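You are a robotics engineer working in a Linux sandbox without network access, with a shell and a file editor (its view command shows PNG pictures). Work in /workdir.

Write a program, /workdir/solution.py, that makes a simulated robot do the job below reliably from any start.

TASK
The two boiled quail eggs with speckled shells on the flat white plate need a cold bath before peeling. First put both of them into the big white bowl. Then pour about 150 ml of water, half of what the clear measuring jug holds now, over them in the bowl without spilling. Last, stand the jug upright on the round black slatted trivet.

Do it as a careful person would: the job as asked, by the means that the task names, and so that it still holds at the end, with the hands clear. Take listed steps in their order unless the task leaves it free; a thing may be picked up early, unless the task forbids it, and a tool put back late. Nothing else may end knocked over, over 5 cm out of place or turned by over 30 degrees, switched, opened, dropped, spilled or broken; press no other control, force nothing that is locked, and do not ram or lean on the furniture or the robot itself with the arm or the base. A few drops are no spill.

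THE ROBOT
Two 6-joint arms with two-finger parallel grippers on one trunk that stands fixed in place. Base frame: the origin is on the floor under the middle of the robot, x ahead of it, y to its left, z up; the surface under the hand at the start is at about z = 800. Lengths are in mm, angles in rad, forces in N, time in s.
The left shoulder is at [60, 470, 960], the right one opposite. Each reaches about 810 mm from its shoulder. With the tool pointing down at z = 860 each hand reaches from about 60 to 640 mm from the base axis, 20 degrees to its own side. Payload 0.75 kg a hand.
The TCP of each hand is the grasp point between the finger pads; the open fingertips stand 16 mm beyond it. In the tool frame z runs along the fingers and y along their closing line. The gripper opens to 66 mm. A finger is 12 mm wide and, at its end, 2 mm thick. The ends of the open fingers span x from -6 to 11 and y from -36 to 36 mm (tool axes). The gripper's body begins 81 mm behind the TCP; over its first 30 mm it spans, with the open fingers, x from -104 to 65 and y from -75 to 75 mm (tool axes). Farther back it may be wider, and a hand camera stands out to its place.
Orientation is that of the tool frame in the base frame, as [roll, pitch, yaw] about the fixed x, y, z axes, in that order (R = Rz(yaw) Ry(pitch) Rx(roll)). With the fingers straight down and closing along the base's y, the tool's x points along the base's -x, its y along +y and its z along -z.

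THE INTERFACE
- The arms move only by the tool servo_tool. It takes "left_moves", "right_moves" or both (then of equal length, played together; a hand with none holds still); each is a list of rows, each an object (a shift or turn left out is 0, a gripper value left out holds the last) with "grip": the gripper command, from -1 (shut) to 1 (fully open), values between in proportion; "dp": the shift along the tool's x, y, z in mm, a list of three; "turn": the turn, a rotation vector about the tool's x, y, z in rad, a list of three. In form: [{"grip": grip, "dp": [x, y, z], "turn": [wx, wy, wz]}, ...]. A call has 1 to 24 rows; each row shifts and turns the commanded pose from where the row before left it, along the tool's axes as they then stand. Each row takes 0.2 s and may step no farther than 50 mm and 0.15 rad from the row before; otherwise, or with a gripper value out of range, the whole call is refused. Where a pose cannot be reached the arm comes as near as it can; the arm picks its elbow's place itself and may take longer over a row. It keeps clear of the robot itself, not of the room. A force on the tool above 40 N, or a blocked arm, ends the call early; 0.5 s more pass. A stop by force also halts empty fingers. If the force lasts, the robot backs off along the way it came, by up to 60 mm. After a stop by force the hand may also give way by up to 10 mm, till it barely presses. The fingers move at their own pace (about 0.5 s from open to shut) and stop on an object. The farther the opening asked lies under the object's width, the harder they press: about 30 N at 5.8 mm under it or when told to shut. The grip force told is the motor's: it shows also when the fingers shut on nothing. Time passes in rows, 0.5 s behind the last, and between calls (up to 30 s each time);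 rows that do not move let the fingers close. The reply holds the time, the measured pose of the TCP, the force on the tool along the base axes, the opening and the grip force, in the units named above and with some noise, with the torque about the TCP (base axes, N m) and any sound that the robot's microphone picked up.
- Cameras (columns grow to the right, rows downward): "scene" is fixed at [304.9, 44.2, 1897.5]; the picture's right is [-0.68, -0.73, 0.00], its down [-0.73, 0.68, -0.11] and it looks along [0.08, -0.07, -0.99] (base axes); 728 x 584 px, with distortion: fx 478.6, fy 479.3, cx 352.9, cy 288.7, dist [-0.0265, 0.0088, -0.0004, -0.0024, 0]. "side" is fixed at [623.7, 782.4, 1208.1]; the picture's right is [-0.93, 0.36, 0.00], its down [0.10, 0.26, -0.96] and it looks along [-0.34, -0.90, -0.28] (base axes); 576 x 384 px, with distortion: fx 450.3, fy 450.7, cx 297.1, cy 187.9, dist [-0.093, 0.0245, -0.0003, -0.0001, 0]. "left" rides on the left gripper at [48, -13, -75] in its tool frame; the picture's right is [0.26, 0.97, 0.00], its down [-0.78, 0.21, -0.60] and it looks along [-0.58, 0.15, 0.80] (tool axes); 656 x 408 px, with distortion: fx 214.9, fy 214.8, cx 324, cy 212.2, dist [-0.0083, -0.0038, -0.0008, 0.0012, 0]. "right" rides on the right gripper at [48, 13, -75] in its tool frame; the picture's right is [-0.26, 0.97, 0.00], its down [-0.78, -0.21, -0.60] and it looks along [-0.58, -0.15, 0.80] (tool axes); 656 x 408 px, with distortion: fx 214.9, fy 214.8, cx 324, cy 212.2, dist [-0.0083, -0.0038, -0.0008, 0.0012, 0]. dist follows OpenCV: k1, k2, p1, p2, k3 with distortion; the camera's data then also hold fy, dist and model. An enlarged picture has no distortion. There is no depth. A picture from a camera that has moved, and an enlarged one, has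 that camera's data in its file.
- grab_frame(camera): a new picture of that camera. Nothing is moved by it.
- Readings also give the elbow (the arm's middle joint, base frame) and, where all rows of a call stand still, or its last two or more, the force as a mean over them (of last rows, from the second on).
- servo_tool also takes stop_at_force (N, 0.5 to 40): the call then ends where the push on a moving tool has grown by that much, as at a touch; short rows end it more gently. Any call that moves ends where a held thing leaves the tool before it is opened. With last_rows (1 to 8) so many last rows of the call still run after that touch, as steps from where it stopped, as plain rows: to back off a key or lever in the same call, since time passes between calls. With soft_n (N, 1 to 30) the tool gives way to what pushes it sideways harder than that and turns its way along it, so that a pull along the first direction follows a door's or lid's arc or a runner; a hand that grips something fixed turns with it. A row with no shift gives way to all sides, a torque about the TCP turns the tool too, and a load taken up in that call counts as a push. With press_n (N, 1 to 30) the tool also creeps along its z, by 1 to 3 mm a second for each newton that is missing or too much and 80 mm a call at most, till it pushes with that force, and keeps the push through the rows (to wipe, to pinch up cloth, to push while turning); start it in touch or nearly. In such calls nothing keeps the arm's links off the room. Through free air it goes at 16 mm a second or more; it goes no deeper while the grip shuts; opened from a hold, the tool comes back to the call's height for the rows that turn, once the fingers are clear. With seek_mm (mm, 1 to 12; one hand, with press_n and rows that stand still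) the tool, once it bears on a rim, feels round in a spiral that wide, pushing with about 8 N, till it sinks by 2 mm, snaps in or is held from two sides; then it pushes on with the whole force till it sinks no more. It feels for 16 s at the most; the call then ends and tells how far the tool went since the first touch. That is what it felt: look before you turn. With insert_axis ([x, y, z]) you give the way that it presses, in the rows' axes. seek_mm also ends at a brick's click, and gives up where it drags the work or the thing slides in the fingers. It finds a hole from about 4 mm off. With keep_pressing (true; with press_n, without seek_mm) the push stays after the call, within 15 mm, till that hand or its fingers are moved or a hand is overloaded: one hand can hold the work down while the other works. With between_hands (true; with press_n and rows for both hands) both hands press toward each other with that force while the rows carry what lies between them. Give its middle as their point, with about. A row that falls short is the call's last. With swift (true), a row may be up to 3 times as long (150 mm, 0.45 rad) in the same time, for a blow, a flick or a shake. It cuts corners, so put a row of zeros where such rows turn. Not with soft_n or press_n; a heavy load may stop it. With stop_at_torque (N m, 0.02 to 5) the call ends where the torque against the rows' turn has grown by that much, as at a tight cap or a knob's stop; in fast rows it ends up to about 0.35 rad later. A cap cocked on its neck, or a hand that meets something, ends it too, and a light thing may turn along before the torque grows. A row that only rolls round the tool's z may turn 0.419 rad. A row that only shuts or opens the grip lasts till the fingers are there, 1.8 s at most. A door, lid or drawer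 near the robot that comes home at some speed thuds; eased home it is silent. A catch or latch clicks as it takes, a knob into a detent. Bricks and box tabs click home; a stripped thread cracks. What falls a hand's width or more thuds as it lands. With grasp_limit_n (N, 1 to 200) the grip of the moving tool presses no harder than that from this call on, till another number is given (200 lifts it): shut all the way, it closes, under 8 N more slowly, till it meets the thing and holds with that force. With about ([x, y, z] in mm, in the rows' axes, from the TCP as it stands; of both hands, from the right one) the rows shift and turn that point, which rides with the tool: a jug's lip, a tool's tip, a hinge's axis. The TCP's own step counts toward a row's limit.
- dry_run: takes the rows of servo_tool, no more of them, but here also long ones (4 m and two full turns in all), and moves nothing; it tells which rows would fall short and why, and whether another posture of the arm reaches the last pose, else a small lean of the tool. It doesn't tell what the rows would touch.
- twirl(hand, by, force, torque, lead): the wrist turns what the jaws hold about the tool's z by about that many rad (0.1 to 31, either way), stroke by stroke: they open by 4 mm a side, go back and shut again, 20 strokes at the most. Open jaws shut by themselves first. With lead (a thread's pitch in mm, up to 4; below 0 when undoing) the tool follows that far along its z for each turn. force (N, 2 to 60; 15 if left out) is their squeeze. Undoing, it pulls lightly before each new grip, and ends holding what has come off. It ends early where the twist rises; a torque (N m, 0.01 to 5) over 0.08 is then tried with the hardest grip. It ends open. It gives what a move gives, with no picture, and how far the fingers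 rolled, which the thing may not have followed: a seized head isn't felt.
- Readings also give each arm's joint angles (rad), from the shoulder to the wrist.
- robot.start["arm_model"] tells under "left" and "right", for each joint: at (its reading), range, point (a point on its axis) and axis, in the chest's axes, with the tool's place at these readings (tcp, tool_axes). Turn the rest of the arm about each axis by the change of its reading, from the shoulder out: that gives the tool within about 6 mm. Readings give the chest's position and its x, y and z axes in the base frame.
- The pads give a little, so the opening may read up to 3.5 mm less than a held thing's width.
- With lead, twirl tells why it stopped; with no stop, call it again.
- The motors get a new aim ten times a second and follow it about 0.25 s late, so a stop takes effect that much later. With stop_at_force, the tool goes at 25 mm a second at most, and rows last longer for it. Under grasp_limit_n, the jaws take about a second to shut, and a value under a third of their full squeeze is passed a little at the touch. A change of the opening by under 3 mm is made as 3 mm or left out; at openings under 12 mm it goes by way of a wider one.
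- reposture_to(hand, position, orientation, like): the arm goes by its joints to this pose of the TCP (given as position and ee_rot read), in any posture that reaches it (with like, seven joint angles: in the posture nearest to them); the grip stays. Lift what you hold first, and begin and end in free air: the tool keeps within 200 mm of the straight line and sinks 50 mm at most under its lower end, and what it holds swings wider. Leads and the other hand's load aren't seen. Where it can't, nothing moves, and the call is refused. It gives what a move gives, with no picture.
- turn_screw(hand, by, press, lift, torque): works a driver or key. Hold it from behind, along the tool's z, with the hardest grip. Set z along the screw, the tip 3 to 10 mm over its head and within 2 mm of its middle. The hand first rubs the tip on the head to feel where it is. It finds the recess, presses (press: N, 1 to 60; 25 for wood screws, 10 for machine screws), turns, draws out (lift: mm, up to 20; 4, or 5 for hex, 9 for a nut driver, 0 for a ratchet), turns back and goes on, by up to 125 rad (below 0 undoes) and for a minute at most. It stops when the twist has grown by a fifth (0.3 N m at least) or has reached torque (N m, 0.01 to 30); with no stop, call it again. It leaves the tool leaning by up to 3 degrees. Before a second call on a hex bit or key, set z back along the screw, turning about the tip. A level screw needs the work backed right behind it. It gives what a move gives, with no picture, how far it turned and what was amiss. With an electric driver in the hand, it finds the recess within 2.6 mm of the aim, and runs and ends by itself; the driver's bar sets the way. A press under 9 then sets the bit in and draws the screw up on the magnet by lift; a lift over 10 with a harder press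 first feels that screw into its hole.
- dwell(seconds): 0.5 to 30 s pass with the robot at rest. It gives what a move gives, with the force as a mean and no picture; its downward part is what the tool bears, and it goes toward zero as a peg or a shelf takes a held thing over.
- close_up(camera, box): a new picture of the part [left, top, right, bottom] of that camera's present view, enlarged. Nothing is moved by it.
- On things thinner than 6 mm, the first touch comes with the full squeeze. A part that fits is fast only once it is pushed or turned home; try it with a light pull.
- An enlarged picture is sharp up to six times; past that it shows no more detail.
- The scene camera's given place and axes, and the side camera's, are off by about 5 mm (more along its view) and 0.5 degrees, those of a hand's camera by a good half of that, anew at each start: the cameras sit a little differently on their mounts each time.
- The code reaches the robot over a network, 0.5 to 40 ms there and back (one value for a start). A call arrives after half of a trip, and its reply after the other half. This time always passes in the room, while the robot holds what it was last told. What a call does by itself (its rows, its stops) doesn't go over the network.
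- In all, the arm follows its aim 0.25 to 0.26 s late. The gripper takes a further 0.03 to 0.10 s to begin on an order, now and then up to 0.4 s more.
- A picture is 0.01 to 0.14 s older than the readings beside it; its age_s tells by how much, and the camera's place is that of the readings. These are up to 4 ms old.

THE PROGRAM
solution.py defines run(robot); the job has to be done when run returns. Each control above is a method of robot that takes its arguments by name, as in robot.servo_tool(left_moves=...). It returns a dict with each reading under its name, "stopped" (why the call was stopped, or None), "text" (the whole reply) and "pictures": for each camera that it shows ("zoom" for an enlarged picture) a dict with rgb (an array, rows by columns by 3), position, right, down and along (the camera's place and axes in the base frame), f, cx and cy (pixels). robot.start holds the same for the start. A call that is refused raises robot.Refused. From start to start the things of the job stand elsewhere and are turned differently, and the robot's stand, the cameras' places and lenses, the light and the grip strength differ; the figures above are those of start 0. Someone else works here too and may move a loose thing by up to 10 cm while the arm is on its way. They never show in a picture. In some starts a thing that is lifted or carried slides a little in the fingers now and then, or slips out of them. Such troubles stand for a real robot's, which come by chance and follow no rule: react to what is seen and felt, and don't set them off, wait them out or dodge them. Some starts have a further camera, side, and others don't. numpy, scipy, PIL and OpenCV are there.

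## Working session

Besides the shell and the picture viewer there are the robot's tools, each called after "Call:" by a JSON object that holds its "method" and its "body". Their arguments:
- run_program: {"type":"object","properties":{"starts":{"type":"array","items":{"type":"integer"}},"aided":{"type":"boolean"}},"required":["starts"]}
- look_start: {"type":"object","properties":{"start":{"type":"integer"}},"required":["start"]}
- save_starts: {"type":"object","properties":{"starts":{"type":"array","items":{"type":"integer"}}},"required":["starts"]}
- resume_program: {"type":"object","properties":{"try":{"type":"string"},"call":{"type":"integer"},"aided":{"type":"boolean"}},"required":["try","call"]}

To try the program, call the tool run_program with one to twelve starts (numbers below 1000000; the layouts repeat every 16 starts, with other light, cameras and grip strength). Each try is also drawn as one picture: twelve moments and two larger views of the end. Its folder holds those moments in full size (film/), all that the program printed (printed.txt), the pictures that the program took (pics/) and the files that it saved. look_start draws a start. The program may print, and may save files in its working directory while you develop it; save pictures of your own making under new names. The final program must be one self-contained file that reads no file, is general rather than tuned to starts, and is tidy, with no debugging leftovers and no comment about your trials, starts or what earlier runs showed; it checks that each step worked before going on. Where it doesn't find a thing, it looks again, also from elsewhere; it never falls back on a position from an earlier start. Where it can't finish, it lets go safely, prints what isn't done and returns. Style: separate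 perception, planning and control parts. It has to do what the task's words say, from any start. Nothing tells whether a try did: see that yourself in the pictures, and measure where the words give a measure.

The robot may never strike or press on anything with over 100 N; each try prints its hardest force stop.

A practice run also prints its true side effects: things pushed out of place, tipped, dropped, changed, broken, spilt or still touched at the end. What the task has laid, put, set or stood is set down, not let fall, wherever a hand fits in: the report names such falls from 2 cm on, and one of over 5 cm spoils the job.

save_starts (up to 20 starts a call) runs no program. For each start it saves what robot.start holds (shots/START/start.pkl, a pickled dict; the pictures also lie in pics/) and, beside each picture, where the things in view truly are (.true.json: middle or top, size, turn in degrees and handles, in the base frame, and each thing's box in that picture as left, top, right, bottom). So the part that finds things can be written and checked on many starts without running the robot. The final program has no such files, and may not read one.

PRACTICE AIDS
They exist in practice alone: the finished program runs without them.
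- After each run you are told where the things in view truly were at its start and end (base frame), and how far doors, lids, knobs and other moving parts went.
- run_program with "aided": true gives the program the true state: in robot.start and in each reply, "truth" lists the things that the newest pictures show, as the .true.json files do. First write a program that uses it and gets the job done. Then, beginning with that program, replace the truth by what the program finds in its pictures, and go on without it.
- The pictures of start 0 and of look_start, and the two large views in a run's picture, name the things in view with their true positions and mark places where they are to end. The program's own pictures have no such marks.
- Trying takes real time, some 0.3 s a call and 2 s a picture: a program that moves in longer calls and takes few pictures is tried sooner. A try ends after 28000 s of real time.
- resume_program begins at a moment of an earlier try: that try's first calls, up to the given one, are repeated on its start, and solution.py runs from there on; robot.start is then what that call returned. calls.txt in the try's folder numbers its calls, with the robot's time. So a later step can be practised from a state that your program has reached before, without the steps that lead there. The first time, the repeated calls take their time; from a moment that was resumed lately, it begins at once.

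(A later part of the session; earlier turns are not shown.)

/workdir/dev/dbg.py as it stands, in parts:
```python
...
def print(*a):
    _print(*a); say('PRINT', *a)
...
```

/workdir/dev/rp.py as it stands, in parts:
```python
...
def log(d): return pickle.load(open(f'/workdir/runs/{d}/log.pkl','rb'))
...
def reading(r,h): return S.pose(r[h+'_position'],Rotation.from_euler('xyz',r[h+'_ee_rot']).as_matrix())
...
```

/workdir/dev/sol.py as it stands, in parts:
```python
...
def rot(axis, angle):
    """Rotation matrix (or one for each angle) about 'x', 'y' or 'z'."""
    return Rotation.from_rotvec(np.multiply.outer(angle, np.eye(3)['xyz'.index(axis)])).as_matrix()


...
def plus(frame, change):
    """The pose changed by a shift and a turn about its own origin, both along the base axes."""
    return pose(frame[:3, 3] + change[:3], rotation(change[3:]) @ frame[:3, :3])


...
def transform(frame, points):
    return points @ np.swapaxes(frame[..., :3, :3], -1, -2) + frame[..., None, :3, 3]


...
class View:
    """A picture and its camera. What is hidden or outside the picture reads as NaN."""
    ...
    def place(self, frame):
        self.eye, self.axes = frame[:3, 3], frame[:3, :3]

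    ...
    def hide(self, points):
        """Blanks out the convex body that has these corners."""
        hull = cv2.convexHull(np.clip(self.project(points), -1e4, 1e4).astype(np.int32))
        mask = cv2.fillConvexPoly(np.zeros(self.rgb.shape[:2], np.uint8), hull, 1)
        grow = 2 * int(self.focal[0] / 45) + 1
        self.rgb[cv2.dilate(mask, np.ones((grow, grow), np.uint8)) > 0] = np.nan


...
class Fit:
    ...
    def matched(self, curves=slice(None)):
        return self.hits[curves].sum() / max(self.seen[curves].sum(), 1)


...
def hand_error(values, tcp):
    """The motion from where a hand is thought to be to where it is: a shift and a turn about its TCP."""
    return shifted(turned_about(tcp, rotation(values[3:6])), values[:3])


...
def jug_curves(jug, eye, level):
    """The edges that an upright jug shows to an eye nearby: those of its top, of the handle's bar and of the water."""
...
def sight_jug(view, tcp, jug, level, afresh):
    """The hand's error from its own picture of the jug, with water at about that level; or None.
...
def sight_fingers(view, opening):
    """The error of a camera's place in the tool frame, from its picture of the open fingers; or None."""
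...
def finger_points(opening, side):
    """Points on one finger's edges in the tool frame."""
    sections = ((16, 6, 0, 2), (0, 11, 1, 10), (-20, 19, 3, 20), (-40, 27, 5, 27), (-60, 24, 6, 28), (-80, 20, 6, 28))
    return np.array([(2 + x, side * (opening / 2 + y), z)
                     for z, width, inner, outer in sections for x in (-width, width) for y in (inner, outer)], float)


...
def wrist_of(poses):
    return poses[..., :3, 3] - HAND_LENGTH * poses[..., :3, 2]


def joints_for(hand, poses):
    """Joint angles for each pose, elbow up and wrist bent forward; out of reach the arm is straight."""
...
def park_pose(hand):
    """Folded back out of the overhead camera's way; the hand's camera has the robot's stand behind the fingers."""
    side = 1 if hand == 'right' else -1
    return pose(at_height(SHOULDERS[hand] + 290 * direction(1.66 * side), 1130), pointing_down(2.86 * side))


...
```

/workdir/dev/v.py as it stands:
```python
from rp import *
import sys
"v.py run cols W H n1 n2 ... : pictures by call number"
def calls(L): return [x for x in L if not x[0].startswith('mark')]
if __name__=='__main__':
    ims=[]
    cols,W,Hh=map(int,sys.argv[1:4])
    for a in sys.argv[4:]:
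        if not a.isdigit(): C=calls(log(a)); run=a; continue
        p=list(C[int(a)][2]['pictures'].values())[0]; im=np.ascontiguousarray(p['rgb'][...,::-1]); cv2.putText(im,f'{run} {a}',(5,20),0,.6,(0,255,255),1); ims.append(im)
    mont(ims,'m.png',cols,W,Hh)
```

View /workdir/dev/m.png

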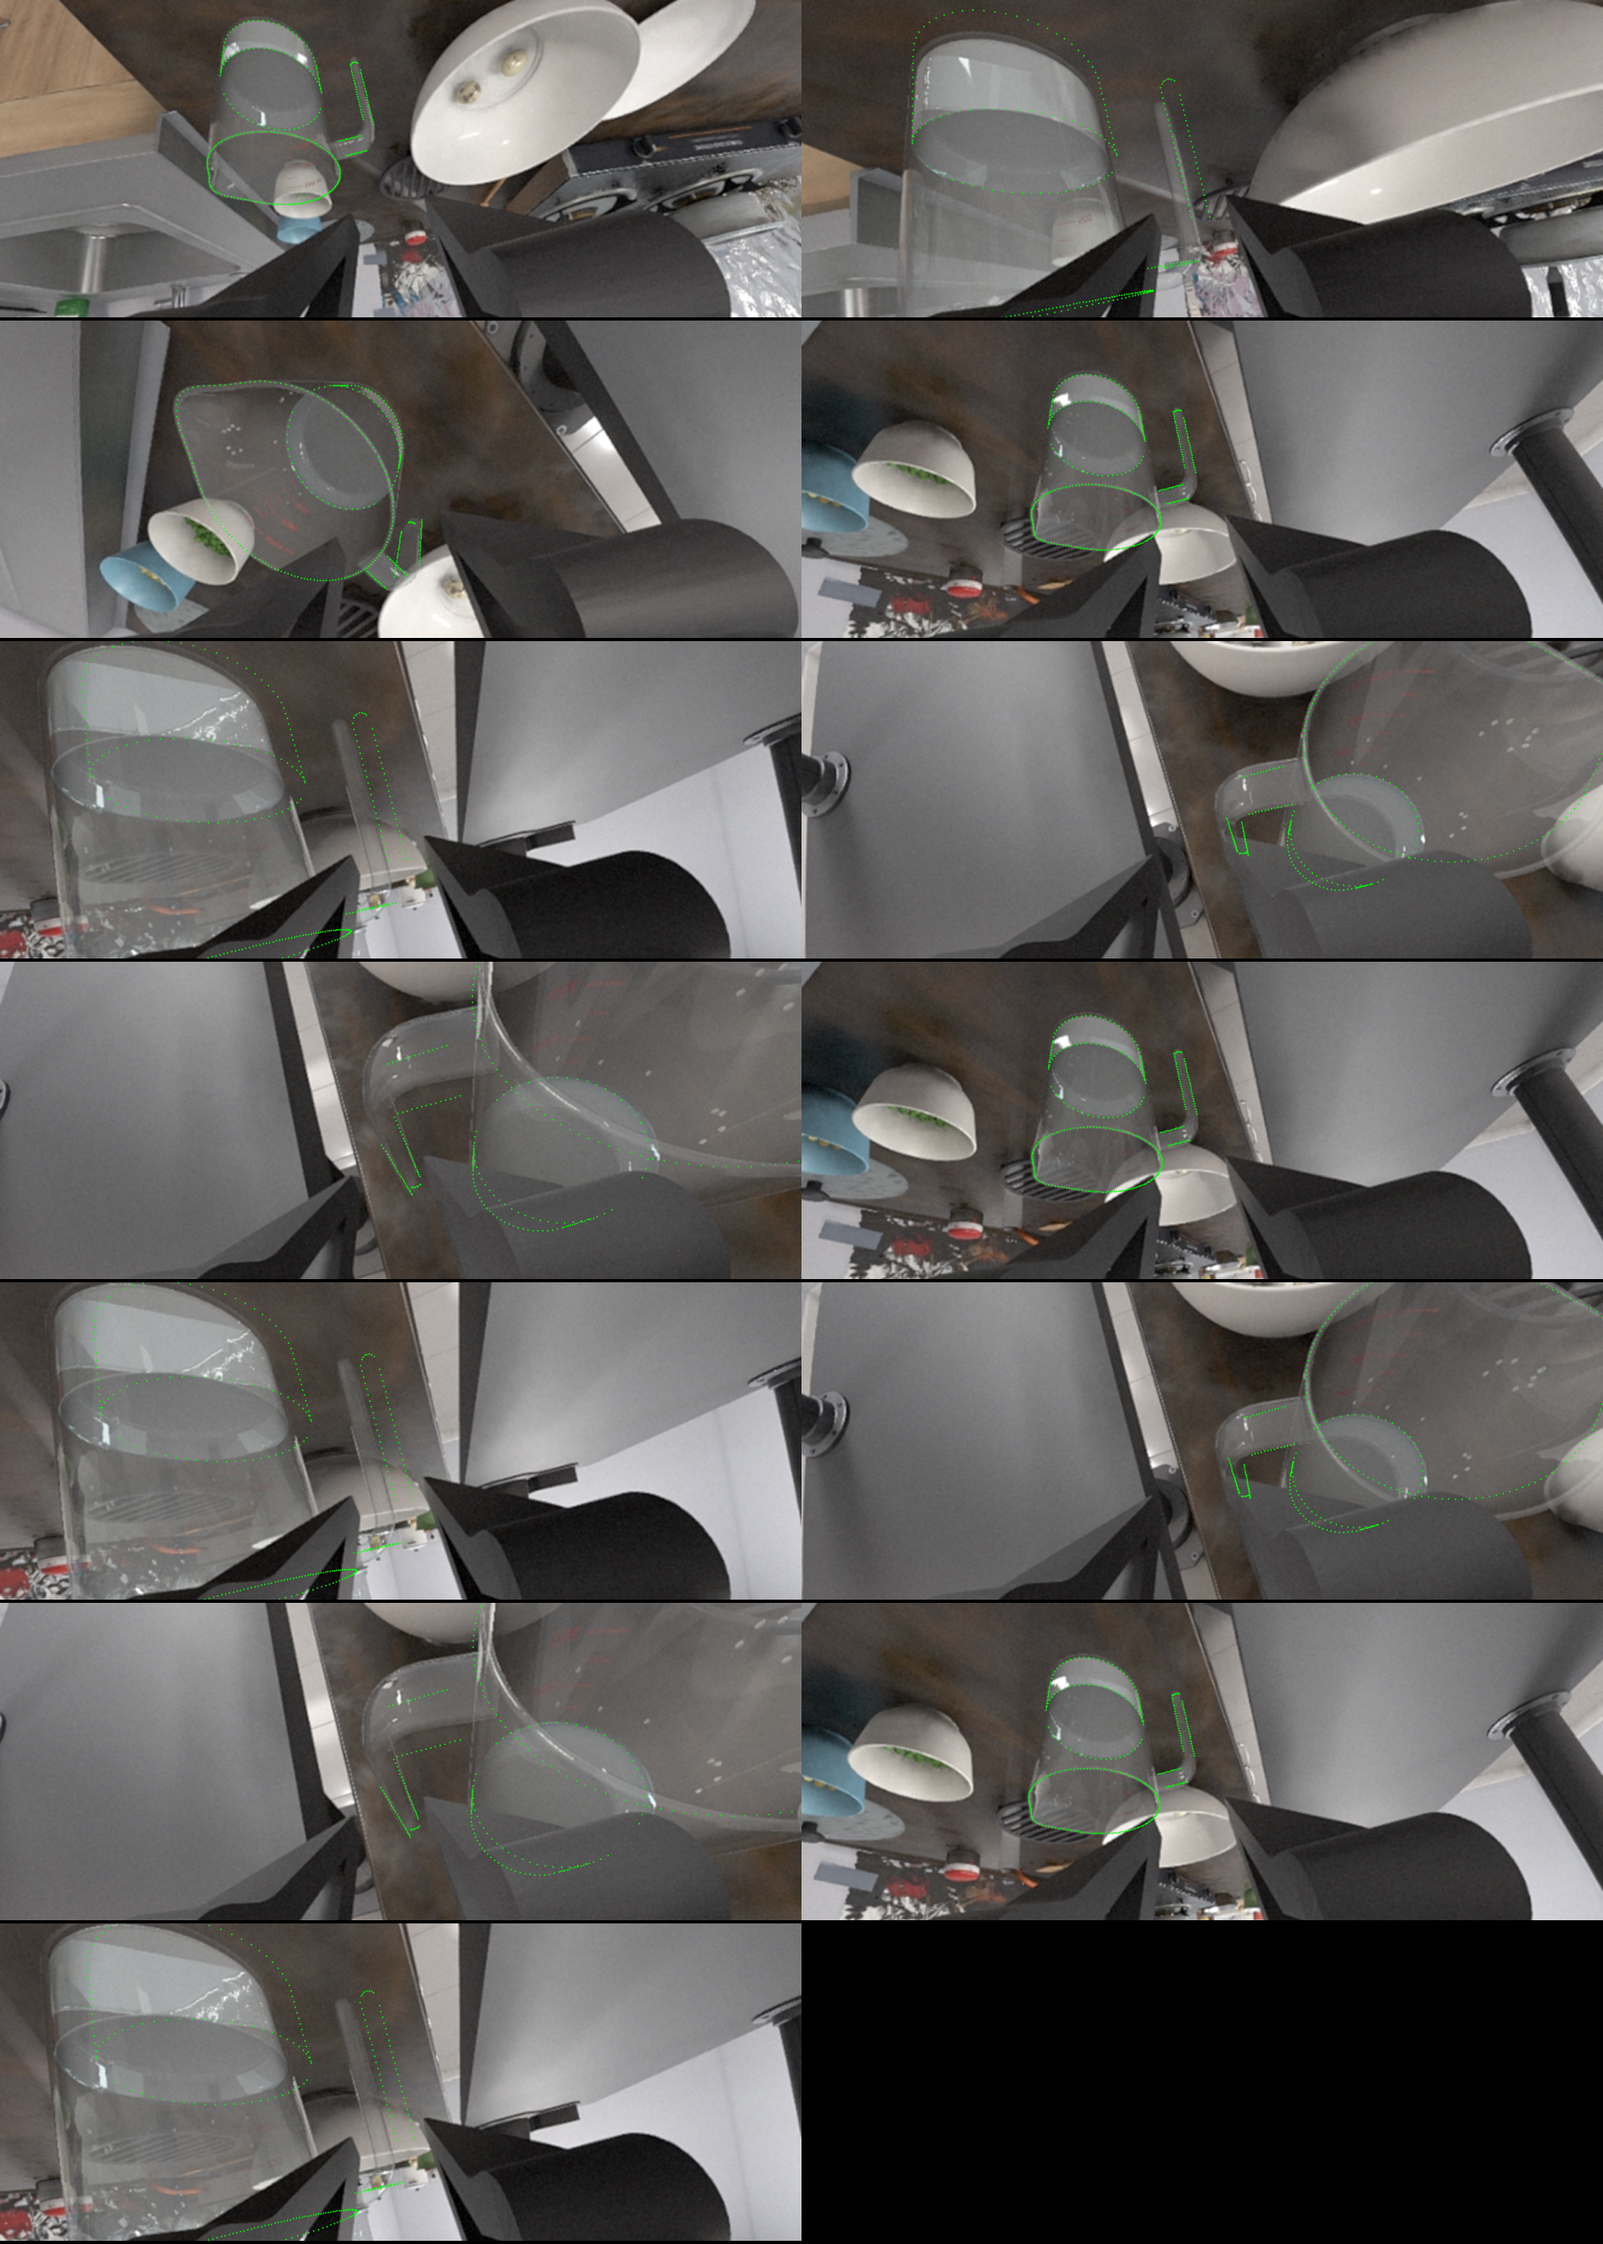

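```bash
cd /workdir/dev; cat > j13.py <<'E'
from v import *
import glob,os
def looks(run):
    "faithful replay of the hand's looks at the jug"
    L=log(run); last=L[0][2]; st=L[0][2]
    seat={h:np.linalg.inv(reading(st,h))@S.View(st['pictures'][h]).frame for h in S.SHOULDERS}; done={h:False for h in seat}
    for i,(n,kw,r) in enumerate(L):
        if 'left_position' in r: last=r
        if n=='grab_frame' and kw['camera'] in seat:
            h=kw['camera']
            if not done[h] and np.linalg.norm(reading(last,h)[:3,3]-S.park_pose(h)[:3,3])<30:
                v=S.View(r['pictures'][h]); v.place(seat[h]); m=S.sight_fingers(v,last[h+'_grip_width'])
                if m is not None: seat[h]=m@seat[h]; done[h]=True
        if n=='mark:jug':
            h=kw['hand']; p=L[i+1][2]['pictures'][h]; rd=reading(last,h); bel=S.plus(rd,kw['error'])
            v=S.View(p); v.place(bel@seat[h])
            for s in (-1,1): v.hide(S.transform(bel,S.finger_points(last[h+'_grip_width'],s)[:-4]))
            yield kw,p,v,rd,bel
orig=S.fit_curves; fits=[]
def fc(*a,**k): f=orig(*a,**k); fits.append(f); return f
S.fit_curves=fc
def go(v,bel,jug,afresh):
    fits.clear(); r=S.sight_jug(v,bel[:3,3],jug,44.5,afresh); f=max(fits,key=lambda f:f.hits.sum()); return r,f
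if __name__=='__main__':
  for d in sorted(sum((glob.glob('/workdir/runs/'+a) for a in sys.argv[1:]),[])):
    run=os.path.basename(d)
    for kw,p,v,rd,bel in looks(run):
        if kw['afresh']: continue
        jug=kw['world']['jug']; o=[]
        pin=S.transform(jug,np.array([-S.HANDLE_RADIUS,0,S.PINCH_HEIGHT]))[0]
        for a in (False,True):
            r,f=go(v,bel,jug,a); mo=S.hand_error(f.values,bel[:3,3]); d_=jug[:3,:3].T@(S.transform(mo,pin)[0]-pin)
            o.append(f"{'ok' if r is not None else 'NO'} {f.matched():.2f}/{f.matched(S.HANDLE_CURVES):.2f} pinch {np.array2string(d_.round(0),formatter={'all':lambda x:f'{x:4.0f}'})} rot {np.degrees(np.linalg.norm(f.values[3:6])):.1f} lv {f.values[6]:.0f}")
        print(run,'flip' if v.eye[2]>bel[2,3]+50 else '    ',' | '.join(o),flush=True)
E
python j13.py '036_*' > o1.txt & python j13.py '03[14]_*' > o2.txt; wait; cat o2.txt o1.txt
```

```text
031_start100      ok 0.70/0.69 pinch [   1   -4    2] rot 0.7 lv 44 | ok 0.57/0.57 pinch [   3   18   16] rot 5.4 lv 55
031_start101      ok 0.55/0.55 pinch [   3   -2   -0] rot 0.2 lv 43 | ok 0.68/0.69 pinch [   3   -4    2] rot 4.4 lv 42
031_start101      ok 0.46/0.58 pinch [   2   -3   -0] rot 0.5 lv 49 | ok 0.62/0.68 pinch [   1    0   20] rot 0.5 lv 43
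031_start102      ok 0.66/0.67 pinch [  -1   -2    1] rot 0.4 lv 41 | ok 0.75/0.83 pinch [  -2   -9   -3] rot 2.6 lv 41
031_start103      ok 0.61/0.43 pinch [  -5   -4   -2] rot 0.8 lv 48 | ok 0.81/0.67 pinch [  -5   -3   -7] rot 1.2 lv 43
031_start104      ok 0.62/0.59 pinch [  -2    1   -2] rot 0.2 lv 38 | ok 0.68/0.67 pinch [  -3   -3   -3] rot 2.2 lv 39
031_start105 flip ok 0.62/0.50 pinch [  -6   -1    0] rot 0.4 lv 45 | ok 0.68/0.48 pinch [  -6   -2   -0] rot 1.2 lv 42
031_start106      ok 0.51/0.32 pinch [   0    0    1] rot 0.6 lv 45 | ok 0.47/0.35 pinch [   3   17   19] rot 3.0 lv 50
031_start107      ok 0.70/0.71 pinch [   7    1    4] rot 1.1 lv 46 | ok 0.78/0.77 pinch [   6   -0    6] rot 1.4 lv 48
031_start108 flip ok 0.67/0.53 pinch [  -0   -2   -4] rot 0.6 lv 44 | ok 0.60/0.51 pinch [   0   -2   -4] rot 1.1 lv 44
031_start109      ok 0.57/0.49 pinch [   0    3   -2] rot 0.9 lv 44 | ok 0.66/0.45 pinch [   2    6   -8] rot 1.5 lv 42
031_start109      ok 0.57/0.48 pinch [   1    4   -0] rot 1.0 lv 44 | ok 0.61/0.52 pinch [   2    1   -0] rot 2.2 lv 44
031_start110      ok 0.71/0.65 pinch [  -1   -4    1] rot 1.0 lv 45 | ok 0.73/0.66 pinch [  -2   -2    2] rot 1.8 lv 48
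031_start111      ok 0.57/0.60 pinch [  -3    7    2] rot 1.2 lv 41 | ok 0.48/0.68 pinch [  -4    8   11] rot 1.4 lv 49
034_start208 flip ok 0.49/0.41 pinch [  -1    4    0] rot 1.2 lv 48 | NO 0.39/0.51 pinch [   9  -23    4] rot 4.3 lv 41
034_start209      ok 0.79/0.70 pinch [   1    2   -2] rot 0.8 lv 43 | ok 0.81/0.74 pinch [   1    2   -2] rot 1.1 lv 43
034_start209      ok 0.58/0.49 pinch [   9    4    4] rot 0.8 lv 47 | ok 0.65/0.58 pinch [  10   -5   -4] rot 4.2 lv 41
034_start210 flip ok 0.70/0.72 pinch [   2   -1   -2] rot 0.4 lv 38 | ok 0.68/0.56 pinch [   2   -1   -2] rot 2.1 lv 42
034_start211      ok 0.52/0.45 pinch [   2    4   -2] rot 0.9 lv 44 | ok 0.73/0.63 pinch [   3   10   -6] rot 4.2 lv 42
034_start213      ok 0.58/0.39 pinch [   5   -0    2] rot 0.6 lv 42 | ok 0.60/0.64 pinch [   6    5    7] rot 1.7 lv 45
034_start213      NO 0.43/0.53 pinch [   4   -4   -2] rot 1.0 lv 43 | ok 0.51/0.67 pinch [   3    7    6] rot 1.8 lv 45
034_start216 flip ok 0.68/0.63 pinch [   2    2    0] rot 0.6 lv 46 | ok 0.68/0.63 pinch [   2    2    0] rot 1.0 lv 45
034_start218 flip ok 0.72/0.73 pinch [   2    2   -2] rot 0.7 lv 43 | ok 0.72/0.73 pinch [   2    2   -2] rot 0.8 lv 43
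034_start224 flip ok 0.56/0.49 pinch [   0    1   -1] rot 0.6 lv 50 | NO 0.45/0.49 pinch [   4  -11   -6] rot 2.6 lv 41
034_start225      ok 0.74/0.52 pinch [   3    3   -3] rot 1.4 lv 43 | ok 0.69/0.61 pinch [   4    9   -6] rot 2.9 lv 42
034_start226 flip ok 0.66/0.60 pinch [   0    2   -0] rot 1.0 lv 43 | ok 0.64/0.56 pinch [   0    3   -0] rot 1.5 lv 44
034_start227      ok 0.60/0.60 pinch [   3    3   -1] rot 1.3 lv 46 | ok 0.79/0.71 pinch [   5    9   -6] rot 3.4 lv 42
036_start221      ok 0.70/0.49 pinch [  -2    1    1] rot 0.6 lv 44 | ok 0.66/0.42 pinch [  -1    2    1] rot 1.1 lv 44
036_start221      ok 0.65/0.50 pinch [   6    5   -4] rot 0.9 lv 42 | ok 0.64/0.50 pinch [   6    2   -2] rot 2.9 lv 44
036_start228      ok 0.70/0.63 pinch [   2   -5    3] rot 0.5 lv 43 | ok 0.73/0.70 pinch [   4    8   13] rot 4.3 lv 51
036_start230 flip ok 0.74/0.49 pinch [  -1   -2   -0] rot 0.7 lv 49 | ok 0.76/0.49 pinch [  -1   -3   -0] rot 1.2 lv 50
036_start231      ok 0.62/0.48 pinch [ -10   -5   -2] rot 1.4 lv 47 | ok 0.77/0.57 pinch [ -10   -5   -6] rot 1.7 lv 43
036_start231      NO 0.19/0.15 pinch [  -1    2    2] rot 0.4 lv 47 | ok 0.70/0.51 pinch [ -13    4    0] rot 3.0 lv 43
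036_start231 flip NO 0.38/0.55 pinch [  -0   -1   -2] rot 0.9 lv 41 | ok 0.59/0.67 pinch [ -11   -8    5] rot 4.1 lv 48
036_start231      NO 0.19/0.14 pinch [  -1    1    2] rot 0.3 lv 48 | ok 0.70/0.52 pinch [ -13    3    1] rot 3.3 lv 43
036_start231 flip NO 0.41/0.53 pinch [   1   -2   -3] rot 1.1 lv 40 | ok 0.54/0.57 pinch [  -4    5   -7] rot 6.1 lv 50
036_start231      NO 0.20/0.18 pinch [   0    4   -3] rot 0.4 lv 44 | ok 0.68/0.45 pinch [ -13    7   -1] rot 1.6 lv 43
036_start232      ok 0.67/0.65 pinch [  -4    0    0] rot 0.5 lv 41 | ok 0.72/0.74 pinch [  -5   -1   -1] rot 1.0 lv 41
036_start233 flip ok 0.69/0.52 pinch [  -4   -0    0] rot 0.2 lv 46 | ok 0.71/0.55 pinch [  -4    0    0] rot 0.4 lv 46
036_start234      ok 0.61/0.48 pinch [  -2    1   -0] rot 0.1 lv 45 | ok 0.59/0.49 pinch [  -2   -0   -1] rot 0.8 lv 44
036_start235      NO 0.28/0.24 pinch [  -1   -5    5] rot 0.8 lv 43 | ok 0.64/0.62 pinch [  10   -1    2] rot 2.9 lv 44
036_start235      NO 0.18/0.19 pinch [  -2   -3    2] rot 0.1 lv 39 | ok 0.68/0.67 pinch [  12    2    1] rot 3.0 lv 44
036_start235      ok 0.58/0.62 pinch [  11   -1    2] rot 1.4 lv 47 | ok 0.66/0.69 pinch [  11    0    2] rot 2.8 lv 44
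036_start236      NO 0.35/0.56 pinch [   4   -1   -0] rot 1.6 lv 51 | ok 0.71/0.67 pinch [   5  -13   -1] rot 3.5 lv 49
036_start236 flip NO 0.31/0.28 pinch [   2   -1   -2] rot 0.4 lv 47 | NO 0.42/0.46 pinch [   7   -6    3] rot 4.4 lv 47
036_start236      ok 0.50/0.65 pinch [   4   -4   -1] rot 2.0 lv 51 | ok 0.69/0.65 pinch [   4    2  -10] rot 5.8 lv 43
036_start238      ok 0.52/0.48 pinch [   2    0   -0] rot 0.6 lv 41 | ok 0.56/0.61 pinch [   2   -5   -0] rot 3.6 lv 41
036_start239      ok 0.56/0.64 pinch [  -0    2    0] rot 0.3 lv 43 | ok 0.53/0.72 pinch [  -1    1    3] rot 0.5 lv 47
036_start241      ok 0.73/0.64 pinch [  -1    0    2] rot 0.1 lv 43 | ok 0.77/0.63 pinch [  -1    1   -1] rot 0.9 lv 42
036_start241      NO 0.21/0.33 pinch [   4   -2    1] rot 0.5 lv 42 | ok 0.63/0.49 pinch [  15   -2    2] rot 2.6 lv 43
036_start241      NO 0.13/0.15 pinch [  -1   -0   -2] rot 0.3 lv 40 | ok 0.69/0.49 pinch [  16   -2    4] rot 2.8 lv 44
036_start241      NO 0.13/0.21 pinch [  -1   -1   -2] rot 0.3 lv 42 | ok 0.67/0.49 pinch [  15   -1    4] rot 2.5 lv 44
036_start241 flip ok 0.62/0.57 pinch [   4   -1    1] rot 0.8 lv 45 | ok 0.70/0.70 pinch [   4   -2    0] rot 1.5 lv 44
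```

```bash
cd /workdir/dev; cat > j14.py <<'E'
from j13 import *
def fmt(d): return np.array2string(d.round(0),formatter={'all':lambda x:f'{x:3.0f}'})
for d in sorted(sum((glob.glob('/workdir/runs/'+a) for a in sys.argv[1:]),[])):
    run=os.path.basename(d); far=None
    for kw,p,v,rd,bel in looks(run):
        if kw['afresh']: far=rd; continue
        jug=kw['world']['jug']; tcp=bel[:3,3]; ftcp=far[:3,3]+kw['error'][:3]
        pin=S.transform(jug,np.array([-S.HANDLE_RADIUS,0,S.PINCH_HEIGHT]))[0]
        def curves(values): return S.jug_curves(np.linalg.inv(S.hand_error(values,tcp))@jug,v.eye,values[6])
        def fit(st): return orig(v,curves,S.JUG_KINDS,(*st,44.5),np.r_[S.HAND_SPREAD/10,3],(6,4,3,2,2),0.8,0.04)
        def show(f): return f"{f.matched():.2f}/{f.matched(S.HANDLE_CURVES):.2f} {fmt(jug[:3,:3].T@(S.transform(S.hand_error(f.values,tcp),pin)[0]-pin))}"
        ds=(-.12,-.08,-.04,0,.04,.08,.12)
        F=[fit(np.r_[(S.rot('z',a)-np.eye(3))@(ftcp-jug[:3,3]),0,0,a]) for a in ds]; k=np.argmax([f.hits.sum() for f in F])
        side=jug[:3,0]; xs=(-14,-7,0,7,14)
        G=[fit(np.r_[x*side,0,0,0]) for x in xs]; m=np.argmax([f.hits.sum() for f in G])
        print(run[-3:],'F' if v.eye[2]>bel[2,3]+50 else ' ',show(F[3]),f'| turn {ds[k]:5.2f}',show(F[k]),f'| side {xs[m]:3d}',show(G[m]),flush=True)
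E
python j14.py '036_*' > o1.txt & python j14.py '03[14]_*' > o2.txt; wait; cat o2.txt o1.txt
```

```text
100   0.70/0.69 [  1  -4   2] | turn  0.04 0.74/0.68 [  1  -7  -1] | side  -7 0.71/0.70 [  1  -4   2]
101   0.55/0.55 [  3  -2  -0] | turn  0.08 0.64/0.66 [  3  -8  -1] | side   7 0.59/0.55 [  3  -2  -0]
101   0.46/0.58 [  2  -3  -0] | turn  0.04 0.49/0.59 [  3  -7  -1] | side   0 0.46/0.58 [  2  -3  -0]
102   0.66/0.67 [ -1  -2   1] | turn  0.12 0.72/0.74 [ -1 -11  -4] | side  -7 0.69/0.77 [ -2  -2   3]
103   0.61/0.43 [ -5  -4  -2] | turn  0.04 0.69/0.65 [ -5  -8  -2] | side  -7 0.63/0.46 [ -5  -3  -2]
104   0.62/0.59 [ -2   1  -2] | turn  0.12 0.72/0.77 [ -2 -11  -3] | side   7 0.67/0.61 [ -2   1  -3]
105 F 0.62/0.50 [ -6  -1   0] | turn  0.12 0.70/0.66 [ -5 -10   1] | side   7 0.66/0.50 [ -5  -2   0]
106   0.51/0.32 [  0   0   1] | turn  0.08 0.59/0.42 [  1  -7  -3] | side  -7 0.52/0.34 [  0  -1   1]
107   0.70/0.71 [  7   1   4] | turn -0.04 0.75/0.75 [  7   3   3] | side  14 0.72/0.69 [  7   0   4]
108 F 0.67/0.53 [ -0  -2  -4] | turn  0.08 0.71/0.72 [  0  -6  -4] | side  -7 0.67/0.54 [ -0  -2  -4]
109   0.57/0.49 [  0   3  -2] | turn  0.12 0.68/0.67 [  0 -10  -1] | side -14 0.65/0.65 [ -0   3  -2]
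109   0.57/0.48 [  1   4  -0] | turn  0.04 0.59/0.52 [  3   0  -1] | side  14 0.57/0.46 [  2   4  -0]
110   0.71/0.65 [ -1  -4   1] | turn  0.08 0.75/0.65 [ -1 -10  -3] | side   0 0.71/0.65 [ -1  -4   1]
111   0.57/0.60 [ -3   7   2] | turn  0.00 0.57/0.60 [ -3   7   2] | side  -7 0.57/0.58 [ -3   7   2]
208 F 0.49/0.41 [ -1   4   0] | turn -0.08 0.62/0.58 [ -0   7   0] | side   7 0.61/0.55 [  1  -0  -2]
209   0.79/0.70 [  1   2  -2] | turn  0.00 0.79/0.70 [  1   2  -2] | side   0 0.79/0.70 [  1   2  -2]
209   0.58/0.49 [  9   4   4] | turn -0.12 0.58/0.38 [ 10  12  -3] | side  14 0.56/0.36 [  9   2  -3]
210 F 0.70/0.72 [  2  -1  -2] | turn  0.00 0.70/0.72 [  2  -1  -2] | side   0 0.70/0.72 [  2  -1  -2]
211   0.52/0.45 [  2   4  -2] | turn -0.08 0.68/0.59 [  4  12  -6] | side  -7 0.59/0.45 [  2   3  -2]
213   0.58/0.39 [  5  -0   2] | turn  0.04 0.62/0.50 [  5  -3   1] | side   7 0.59/0.46 [  5   0   2]
213   0.43/0.53 [  4  -4  -2] | turn  0.04 0.47/0.52 [  5  -7  -2] | side   0 0.43/0.53 [  4  -4  -2]
216 F 0.68/0.63 [  2   2   0] | turn -0.04 0.70/0.64 [  2   3  -0] | side   7 0.71/0.65 [  2   2   0]
218 F 0.72/0.73 [  2   2  -2] | turn  0.00 0.72/0.73 [  2   2  -2] | side   7 0.72/0.75 [  2   2  -2]
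224 F 0.56/0.49 [  0   1  -1] | turn -0.04 0.68/0.64 [ -1   8   1] | side  -7 0.56/0.47 [  0   0  -1]
225   0.74/0.52 [  3   3  -3] | turn  0.00 0.74/0.52 [  3   3  -3] | side   0 0.74/0.52 [  3   3  -3]
226 F 0.66/0.60 [  0   2  -0] | turn  0.04 0.66/0.56 [  0  -1  -0] | side   0 0.66/0.60 [  0   2  -0]
227   0.60/0.60 [  3   3  -1] | turn -0.04 0.72/0.64 [  4   7  -4] | side  -7 0.64/0.60 [  3   3  -1]
221   0.70/0.49 [ -2   1   1] | turn  0.00 0.70/0.49 [ -2   1   1] | side   0 0.70/0.49 [ -2   1   1]
221   0.65/0.50 [  6   5  -4] | turn  0.00 0.65/0.50 [  6   5  -4] | side   0 0.65/0.50 [  6   5  -4]
228   0.70/0.63 [  2  -5   3] | turn  0.04 0.77/0.72 [  2  -7   3] | side  -7 0.73/0.66 [  2  -5   3]
230 F 0.74/0.49 [ -1  -2  -0] | turn -0.04 0.74/0.55 [ -1   2   0] | side   0 0.74/0.49 [ -1  -2  -0]
231   0.62/0.48 [-10  -5  -2] | turn  0.00 0.62/0.48 [-10  -5  -2] | side -14 0.75/0.55 [-10  -5  -6]
231   0.19/0.15 [ -1   2   2] | turn -0.08 0.39/0.57 [-11  11  -3] | side  -7 0.40/0.59 [-13   1   3]
231 F 0.38/0.55 [ -0  -1  -2] | turn -0.12 0.50/0.46 [ -4  17  -1] | side -14 0.47/0.50 [-11  -5   2]
231   0.19/0.14 [ -1   1   2] | turn -0.08 0.36/0.56 [-11  11  -3] | side -14 0.39/0.48 [-15   1   3]
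231 F 0.41/0.53 [  1  -2  -3] | turn -0.12 0.52/0.46 [ -3  17  -2] | side -14 0.55/0.69 [-10  -5   1]
231   0.20/0.18 [  0   4  -3] | turn -0.08 0.35/0.50 [-11  12  -2] | side -14 0.47/0.38 [-14   5   1]
232   0.67/0.65 [ -4   0   0] | turn  0.04 0.75/0.75 [ -4  -2  -1] | side   7 0.74/0.74 [ -4   1  -1]
233 F 0.69/0.52 [ -4  -0   0] | turn  0.08 0.67/0.49 [ -3  -5   0] | side  -7 0.70/0.55 [ -4   0   1]
234   0.61/0.48 [ -2   1  -0] | turn  0.00 0.61/0.48 [ -2   1  -0] | side  -7 0.61/0.48 [ -2   0  -0]
235   0.28/0.24 [ -1  -5   5] | turn  0.08 0.64/0.61 [ 11 -10   2] | side   7 0.67/0.64 [ 10  -3   2]
235   0.18/0.19 [ -2  -3   2] | turn  0.12 0.65/0.52 [ 12 -11  -1] | side  14 0.67/0.68 [ 11  -2   2]
235   0.58/0.62 [ 11  -1   2] | turn  0.08 0.66/0.54 [ 12  -8   0] | side  14 0.67/0.63 [ 11  -1   2]
236   0.35/0.56 [  4  -1  -0] | turn  0.08 0.64/0.71 [  5 -14  -2] | side   7 0.56/0.64 [  4  -7  -1]
236 F 0.31/0.28 [  2  -1  -2] | turn -0.12 0.52/0.58 [ -2  19   3] | side  -7 0.40/0.40 [  1  -1  -5]
236   0.50/0.65 [  4  -4  -1] | turn  0.12 0.63/0.73 [  6 -15  -2] | side   0 0.50/0.65 [  4  -4  -1]
238   0.52/0.48 [  2   0  -0] | turn  0.08 0.57/0.59 [  2  -7  -1] | side  -7 0.53/0.48 [  2  -0  -0]
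239   0.56/0.64 [ -0   2   0] | turn  0.12 0.60/0.73 [ -1  -8  -2] | side   0 0.56/0.64 [ -0   2   0]
241   0.73/0.64 [ -1   0   2] | turn  0.04 0.75/0.59 [ -1  -4   2] | side  -7 0.77/0.64 [ -1   0   1]
241   0.21/0.33 [  4  -2   1] | turn -0.12 0.58/0.34 [ 15  11   2] | side  14 0.62/0.43 [ 15   1   2]
241   0.13/0.15 [ -1  -0  -2] | turn -0.08 0.63/0.59 [ 16   8  -2] | side  14 0.66/0.42 [ 16   2   4]
241   0.13/0.21 [ -1  -1  -2] | turn -0.12 0.61/0.47 [ 16  11  -0] | side   7 0.69/0.48 [ 15   2   4]
241 F 0.62/0.57 [  4  -1   1] | turn  0.04 0.68/0.69 [  4  -3  -0] | side  -7 0.69/0.66 [  4  -1   1]
```

```bash
cd /workdir/dev; cat > j15.py <<'E'
from j13 import *
def fmt(d): return np.array2string(d.round(0),formatter={'all':lambda x:f'{x:3.0f}'})
for d in sorted(sum((glob.glob('/workdir/runs/'+a) for a in sys.argv[1:]),[])):
    run=os.path.basename(d); far=None
    for kw,p,v,rd,bel in looks(run):
        if kw['afresh']: far=rd; continue
        jug=kw['world']['jug']; tcp=bel[:3,3]; wr=S.wrist_of(bel); h=kw['hand']
        pin=S.transform(jug,np.array([-S.HANDLE_RADIUS,0,S.PINCH_HEIGHT]))[0]
        def fit(st,c,sp): return orig(v,lambda values:S.jug_curves(np.linalg.inv(S.hand_error(values,c))@jug,v.eye,values[6]),S.JUG_KINDS,(*st,44.5),sp,(6,4,3,2,2),0.8,0.04)
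        def show(f,c): return f"{f.matched():.2f}/{f.matched(S.HANDLE_CURVES):.2f} {fmt(jug[:3,:3].T@(S.transform(S.hand_error(f.values,c),pin)[0]-pin))}"
        f0=fit(np.zeros(6),tcp,np.r_[S.HAND_SPREAD/10,3])
        ds=[(a,b) for a in (0,-.025,.025,-.05,.05) for b in (0,-.025,.025)]
        F=[fit(np.r_[0,0,0,a*bel[:3,0]+b*bel[:3,1]],wr,np.r_[1.5,1.5,1.5,.008,.008,.008,3]) for a,b in ds]; k=np.argmax([f.hits.sum() for f in F])
        j0,j1=S.joints_for(h,far),S.joints_for(h,rd)
        print(run[-3:],'F' if v.eye[2]>bel[2,3]+50 else ' ',show(f0,tcp),f'| wrist {ds[k][0]:6.3f} {ds[k][1]:6.3f}',show(F[k],wr),'tool rot',np.degrees(bel[:3,:3].T@F[k].values[3:6]).round(1),'q456',j0[3:].round(1),j1[3:].round(1),flush=True)
E
python j15.py '036_*' > o1.txt & python j15.py '03[14]_*' > o2.txt; wait; cat o2.txt o1.txt
```

```text
100   0.70/0.69 [  1  -4   2] | wrist -0.050  0.025 0.66/0.55 [  2   1   2] tool rot [-0.6  1.1 -1.6] q456 [ 0.9  1.6 -1.4] [ 1.2  0.4 -1.5]
101   0.55/0.55 [  3  -2  -0] | wrist -0.050  0.025 0.55/0.63 [  4   3  -3] tool rot [-1.2  2.  -1.1] q456 [ 0.9  1.2 -1.6] [ 1.2  0.9 -1.9]
101   0.46/0.58 [  2  -3  -0] | wrist -0.025 -0.025 0.73/0.74 [  2  -1   4] tool rot [-0.7 -1.   0.1] q456 [ 0.6  0.5 -0.8] [ 1.3  0.2 -1.4]
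102   0.66/0.67 [ -1  -2   1] | wrist  0.000  0.025 0.66/0.69 [ -1  -2  -3] tool rot [0.1 0.5 0.2] q456 [ 0.8  1.7 -2. ] [ 0.9  1.2 -2.2]
103   0.61/0.43 [ -5  -4  -2] | wrist -0.025  0.000 0.79/0.71 [ -5  -5  -6] tool rot [-0.8  1.  -0.9] q456 [-0.9  1.3  1.6] [-1.2  0.8  2. ]
104   0.62/0.59 [ -2   1  -2] | wrist -0.025  0.000 0.70/0.69 [ -3   1   1] tool rot [-0.2 -0.1  0.1] q456 [ 0.8  1.7 -2. ] [ 0.8  1.3 -2.2]
105 F 0.62/0.50 [ -6  -1   0] | wrist  0.025 -0.025 0.71/0.63 [ -6  -2  -0] tool rot [ 1.1 -0.6  0.5] q456 [1.3 0.4 1.6] [1.9 0.4 1. ]
106   0.51/0.32 [  0   0   1] | wrist  0.025 -0.025 0.55/0.40 [  1   0   2] tool rot [-0.  -0.7  0.5] q456 [ 0.8  1.4 -1.3] [ 1.3  0.4 -1.5]
107   0.70/0.71 [  7   1   4] | wrist  0.000 -0.025 0.79/0.78 [  6   1   6] tool rot [ 0.3 -1.2  0.6] q456 [-0.9  1.4  1.5] [-1.3  0.8  2. ]
108 F 0.67/0.53 [ -0  -2  -4] | wrist  0.000  0.000 0.69/0.54 [ -0  -2  -4] tool rot [-0.2 -0.6 -0.3] q456 [1.4 0.4 1.5] [2.  0.4 0.9]
109   0.57/0.49 [  0   3  -2] | wrist -0.025 -0.025 0.63/0.49 [ -0   1   1] tool rot [-1.  -0.8 -1.2] q456 [-0.9  1.7  1.7] [-0.9  1.2  1.9]
109   0.57/0.48 [  1   4  -0] | wrist -0.025 -0.025 0.63/0.49 [  2   3   1] tool rot [-1.4  0.3  0.5] q456 [-0.7  0.7  0.9] [-1.1  0.4  1.4]
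110   0.71/0.65 [ -1  -4   1] | wrist  0.025 -0.025 0.72/0.64 [ -2  -1   4] tool rot [ 0.4 -1.2  0.9] q456 [-0.7  2.   2.3] [-0.8  1.5  2.5]
111   0.57/0.60 [ -3   7   2] | wrist  0.000  0.025 0.60/0.62 [ -3   7  -0] tool rot [-0.2  0.8  1.4] q456 [-0.7  2.   2.2] [-0.7  1.6  2.5]
208 F 0.49/0.41 [ -1   4   0] | wrist -0.025 -0.025 0.61/0.55 [  1  -1  -2] tool rot [-0.3 -0.8 -0.8] q456 [0.1 2.  0.2] [0.2 1.9 0.2]
209   0.79/0.70 [  1   2  -2] | wrist  0.025  0.000 0.77/0.69 [  1   3  -2] tool rot [ 0.3 -0.6  0.5] q456 [-0.9  1.   1.4] [-1.3  0.6  1.8]
209   0.58/0.49 [  9   4   4] | wrist -0.050  0.000 0.62/0.48 [  9  -1  -4] tool rot [-2.3  0.3 -0.3] q456 [-0.9  0.7  1.3] [-1.5  0.4  1.9]
210 F 0.70/0.72 [  2  -1  -2] | wrist  0.025 -0.025 0.69/0.68 [  2  -1  -2] tool rot [-0.1 -0.8 -0.4] q456 [0.2 2.1 0.2] [0.1 1.9 0.2]
211   0.52/0.45 [  2   4  -2] | wrist  0.025 -0.025 0.62/0.54 [  2   4  -0] tool rot [ 0.7 -1.4 -0.5] q456 [-0.8  1.8  1.8] [-0.9  1.4  2.1]
213   0.58/0.39 [  5  -0   2] | wrist -0.050  0.025 0.71/0.66 [  4  -4  -3] tool rot [-1.7  0.1  0.6] q456 [ 1.   1.2 -1.6] [ 1.3  0.9 -2. ]
213   0.43/0.53 [  4  -4  -2] | wrist  0.000  0.000 0.44/0.49 [  4  -4  -2] tool rot [-0.9  0.3  0.3] q456 [ 1.1  0.4 -1.2] [ 2.2  0.3 -2.3]
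216 F 0.68/0.63 [  2   2   0] | wrist -0.050 -0.025 0.74/0.67 [  2   2   0] tool rot [-1.2 -0.3  0. ] q456 [-0.6  1.9 -0.8] [-0.7  1.8 -0.7]
218 F 0.72/0.73 [  2   2  -2] | wrist -0.025 -0.025 0.73/0.73 [  2   2  -2] tool rot [ 0.1 -0.7 -0.2] q456 [1.2 0.5 1.7] [1.7 0.4 1.1]
224 F 0.56/0.49 [  0   1  -1] | wrist -0.050 -0.025 0.59/0.52 [  1  -0  -1] tool rot [-1.1 -0.9 -1. ] q456 [0.2 2.  0.2] [0.2 1.9 0.2]
225   0.74/0.52 [  3   3  -3] | wrist -0.025 -0.025 0.76/0.71 [  3   3   2] tool rot [-0.4 -1.5  0.4] q456 [-1.   1.   1.5] [-1.5  0.6  2.1]
226 F 0.66/0.60 [  0   2  -0] | wrist -0.025 -0.025 0.68/0.62 [  0   3  -1] tool rot [-0.5  0.5  0.8] q456 [0.2 2.1 0.2] [0.1 1.9 0.2]
227   0.60/0.60 [  3   3  -1] | wrist  0.025  0.000 0.70/0.65 [  4   6  -4] tool rot [ 0.9 -1.   1.1] q456 [-0.8  1.8  1.8] [-0.9  1.3  2.1]
221   0.70/0.49 [ -2   1   1] | wrist -0.025  0.000 0.64/0.36 [ -2  -0  -0] tool rot [-0.5  0.3 -0.7] q456 [-0.6  1.7  1.6] [-0.9  1.3  1.9]
221   0.65/0.50 [  6   5  -4] | wrist  0.000  0.000 0.67/0.53 [  6   4  -4] tool rot [-0.9  0.8 -0.7] q456 [-0.4  1.   0.9] [-1.1  0.6  1.5]
228   0.70/0.63 [  2  -5   3] | wrist  0.025  0.000 0.75/0.69 [  3  -3   5] tool rot [ 0.2 -0.9 -1.2] q456 [ 0.5  1.4 -1. ] [ 1.2  0.4 -1.4]
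230 F 0.74/0.49 [ -1  -2  -0] | wrist  0.050  0.000 0.76/0.51 [ -1  -3  -0] tool rot [ 0.9 -0.4 -0.7] q456 [0.9 1.3 1.1] [0.9 1.2 1. ]
231   0.62/0.48 [-10  -5  -2] | wrist -0.025  0.000 0.75/0.62 [-10  -8  -4] tool rot [-1.1  1.5 -1.2] q456 [-0.6  1.4  1.4] [-1.1  0.8  1.9]
231   0.19/0.15 [ -1   2   2] | wrist -0.050 -0.025 0.71/0.56 [-13   3   1] tool rot [-2.9 -1.1 -1. ] q456 [ 0.7  1.6 -1.7] [ 1.2  1.1 -2.3]
231 F 0.38/0.55 [ -0  -1  -2] | wrist  0.050  0.025 0.61/0.45 [ -5   3 -12] tool rot [ 1.8 -0.7 -2.8] q456 [1.  1.1 1.3] [1.3 1.  0.9]
231   0.19/0.14 [ -1   1   2] | wrist -0.025 -0.025 0.70/0.53 [-13   3   0] tool rot [-2.6 -1.2 -1. ] q456 [ 0.7  1.6 -1.7] [ 1.2  1.1 -2.3]
231 F 0.41/0.53 [  1  -2  -3] | wrist  0.050  0.025 0.64/0.71 [-10  -5  -0] tool rot [ 2.3  0.1 -1.6] q456 [1.  1.1 1.3] [1.2 1.  0.9]
231   0.20/0.18 [  0   4  -3] | wrist -0.025 -0.025 0.68/0.47 [-12   4   1] tool rot [-2.4 -1.3 -0.8] q456 [ 0.7  1.6 -1.7] [ 1.3  1.1 -2.3]
232   0.67/0.65 [ -4   0   0] | wrist  0.000 -0.025 0.72/0.70 [ -4   1  -0] tool rot [ 0.1 -0.5  0.6] q456 [ 0.6  1.7 -1.9] [ 0.8  1.3 -2.2]
233 F 0.69/0.52 [ -4  -0   0] | wrist  0.050 -0.025 0.74/0.65 [ -4  -2  -0] tool rot [ 1.2 -0.5  0.1] q456 [1.3 0.4 1.5] [2.  0.4 0.9]
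234   0.61/0.48 [ -2   1  -0] | wrist  0.000 -0.025 0.61/0.46 [ -2   2   0] tool rot [ 0.1 -0.2  0. ] q456 [ 0.5  1.3 -0.8] [ 1.2  0.4 -1.4]
235   0.28/0.24 [ -1  -5   5] | wrist  0.025  0.000 0.66/0.62 [ 10   0   2] tool rot [ 1.8 -0.6  1.7] q456 [-0.6  1.4  1.3] [-1.3  0.8  2. ]
235   0.18/0.19 [ -2  -3   2] | wrist  0.050 -0.025 0.67/0.62 [ 11   1   2] tool rot [ 2.2 -0.9  2.1] q456 [-0.6  1.4  1.3] [-1.3  0.8  2. ]
235   0.58/0.62 [ 11  -1   2] | wrist  0.000  0.000 0.68/0.69 [ 11   1   2] tool rot [ 1.5 -0.5  1.7] q456 [-0.6  1.4  1.3] [-1.3  0.8  2. ]
236   0.35/0.56 [  4  -1  -0] | wrist  0.025  0.025 0.61/0.35 [  5  -4  -9] tool rot [1.7 1.9 0.1] q456 [ 0.7  1.  -1.1] [ 2.   0.7 -2.4]
236 F 0.31/0.28 [  2  -1  -2] | wrist -0.050  0.025 0.49/0.52 [  4   2   5] tool rot [-1.7  1.5  0.8] q456 [1.4 0.5 1.4] [2.1 0.5 0.7]
236   0.50/0.65 [  4  -4  -1] | wrist  0.050  0.025 0.71/0.63 [  4  -7  -1] tool rot [ 1.6  2.2 -0.3] q456 [ 0.7  1.  -1.1] [ 2.   0.7 -2.4]
238   0.52/0.48 [  2   0  -0] | wrist -0.025  0.025 0.52/0.46 [  2  -1  -0] tool rot [-0.9 -0.3 -0.4] q456 [-0.6  1.8  2.2] [-0.8  1.5  2.5]
239   0.56/0.64 [ -0   2   0] | wrist -0.025  0.025 0.58/0.66 [ -0   1   0] tool rot [-0.5  0.4 -0.7] q456 [-0.6  1.9  2.2] [-0.7  1.6  2.5]
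241   0.73/0.64 [ -1   0   2] | wrist -0.025 -0.025 0.75/0.65 [ -1  -1   2] tool rot [-0.2 -0.2 -0.2] q456 [-0.5  1.1  1. ] [-1.2  0.6  1.8]
241   0.21/0.33 [  4  -2   1] | wrist -0.050  0.000 0.65/0.47 [ 15  -2   2] tool rot [-2.6 -0.5 -1.6] q456 [-0.4  1.   0.7] [-1.2  0.4  1.6]
241   0.13/0.15 [ -1  -0  -2] | wrist -0.050  0.000 0.69/0.49 [ 16  -2   4] tool rot [-2.7 -0.6 -1.8] q456 [-0.4  1.   0.7] [-1.2  0.4  1.6]
241   0.13/0.21 [ -1  -1  -2] | wrist -0.050  0.000 0.66/0.49 [ 15  -1   4] tool rot [-2.7 -0.9 -1.5] q456 [-0.4  1.   0.7] [-1.2  0.4  1.6]
241 F 0.62/0.57 [  4  -1   1] | wrist -0.050  0.025 0.73/0.78 [  3  -2   1] tool rot [ 0.3  1.  -0.6] q456 [-0.8  0.3 -2.1] [-1.3  0.2 -1.6]
```

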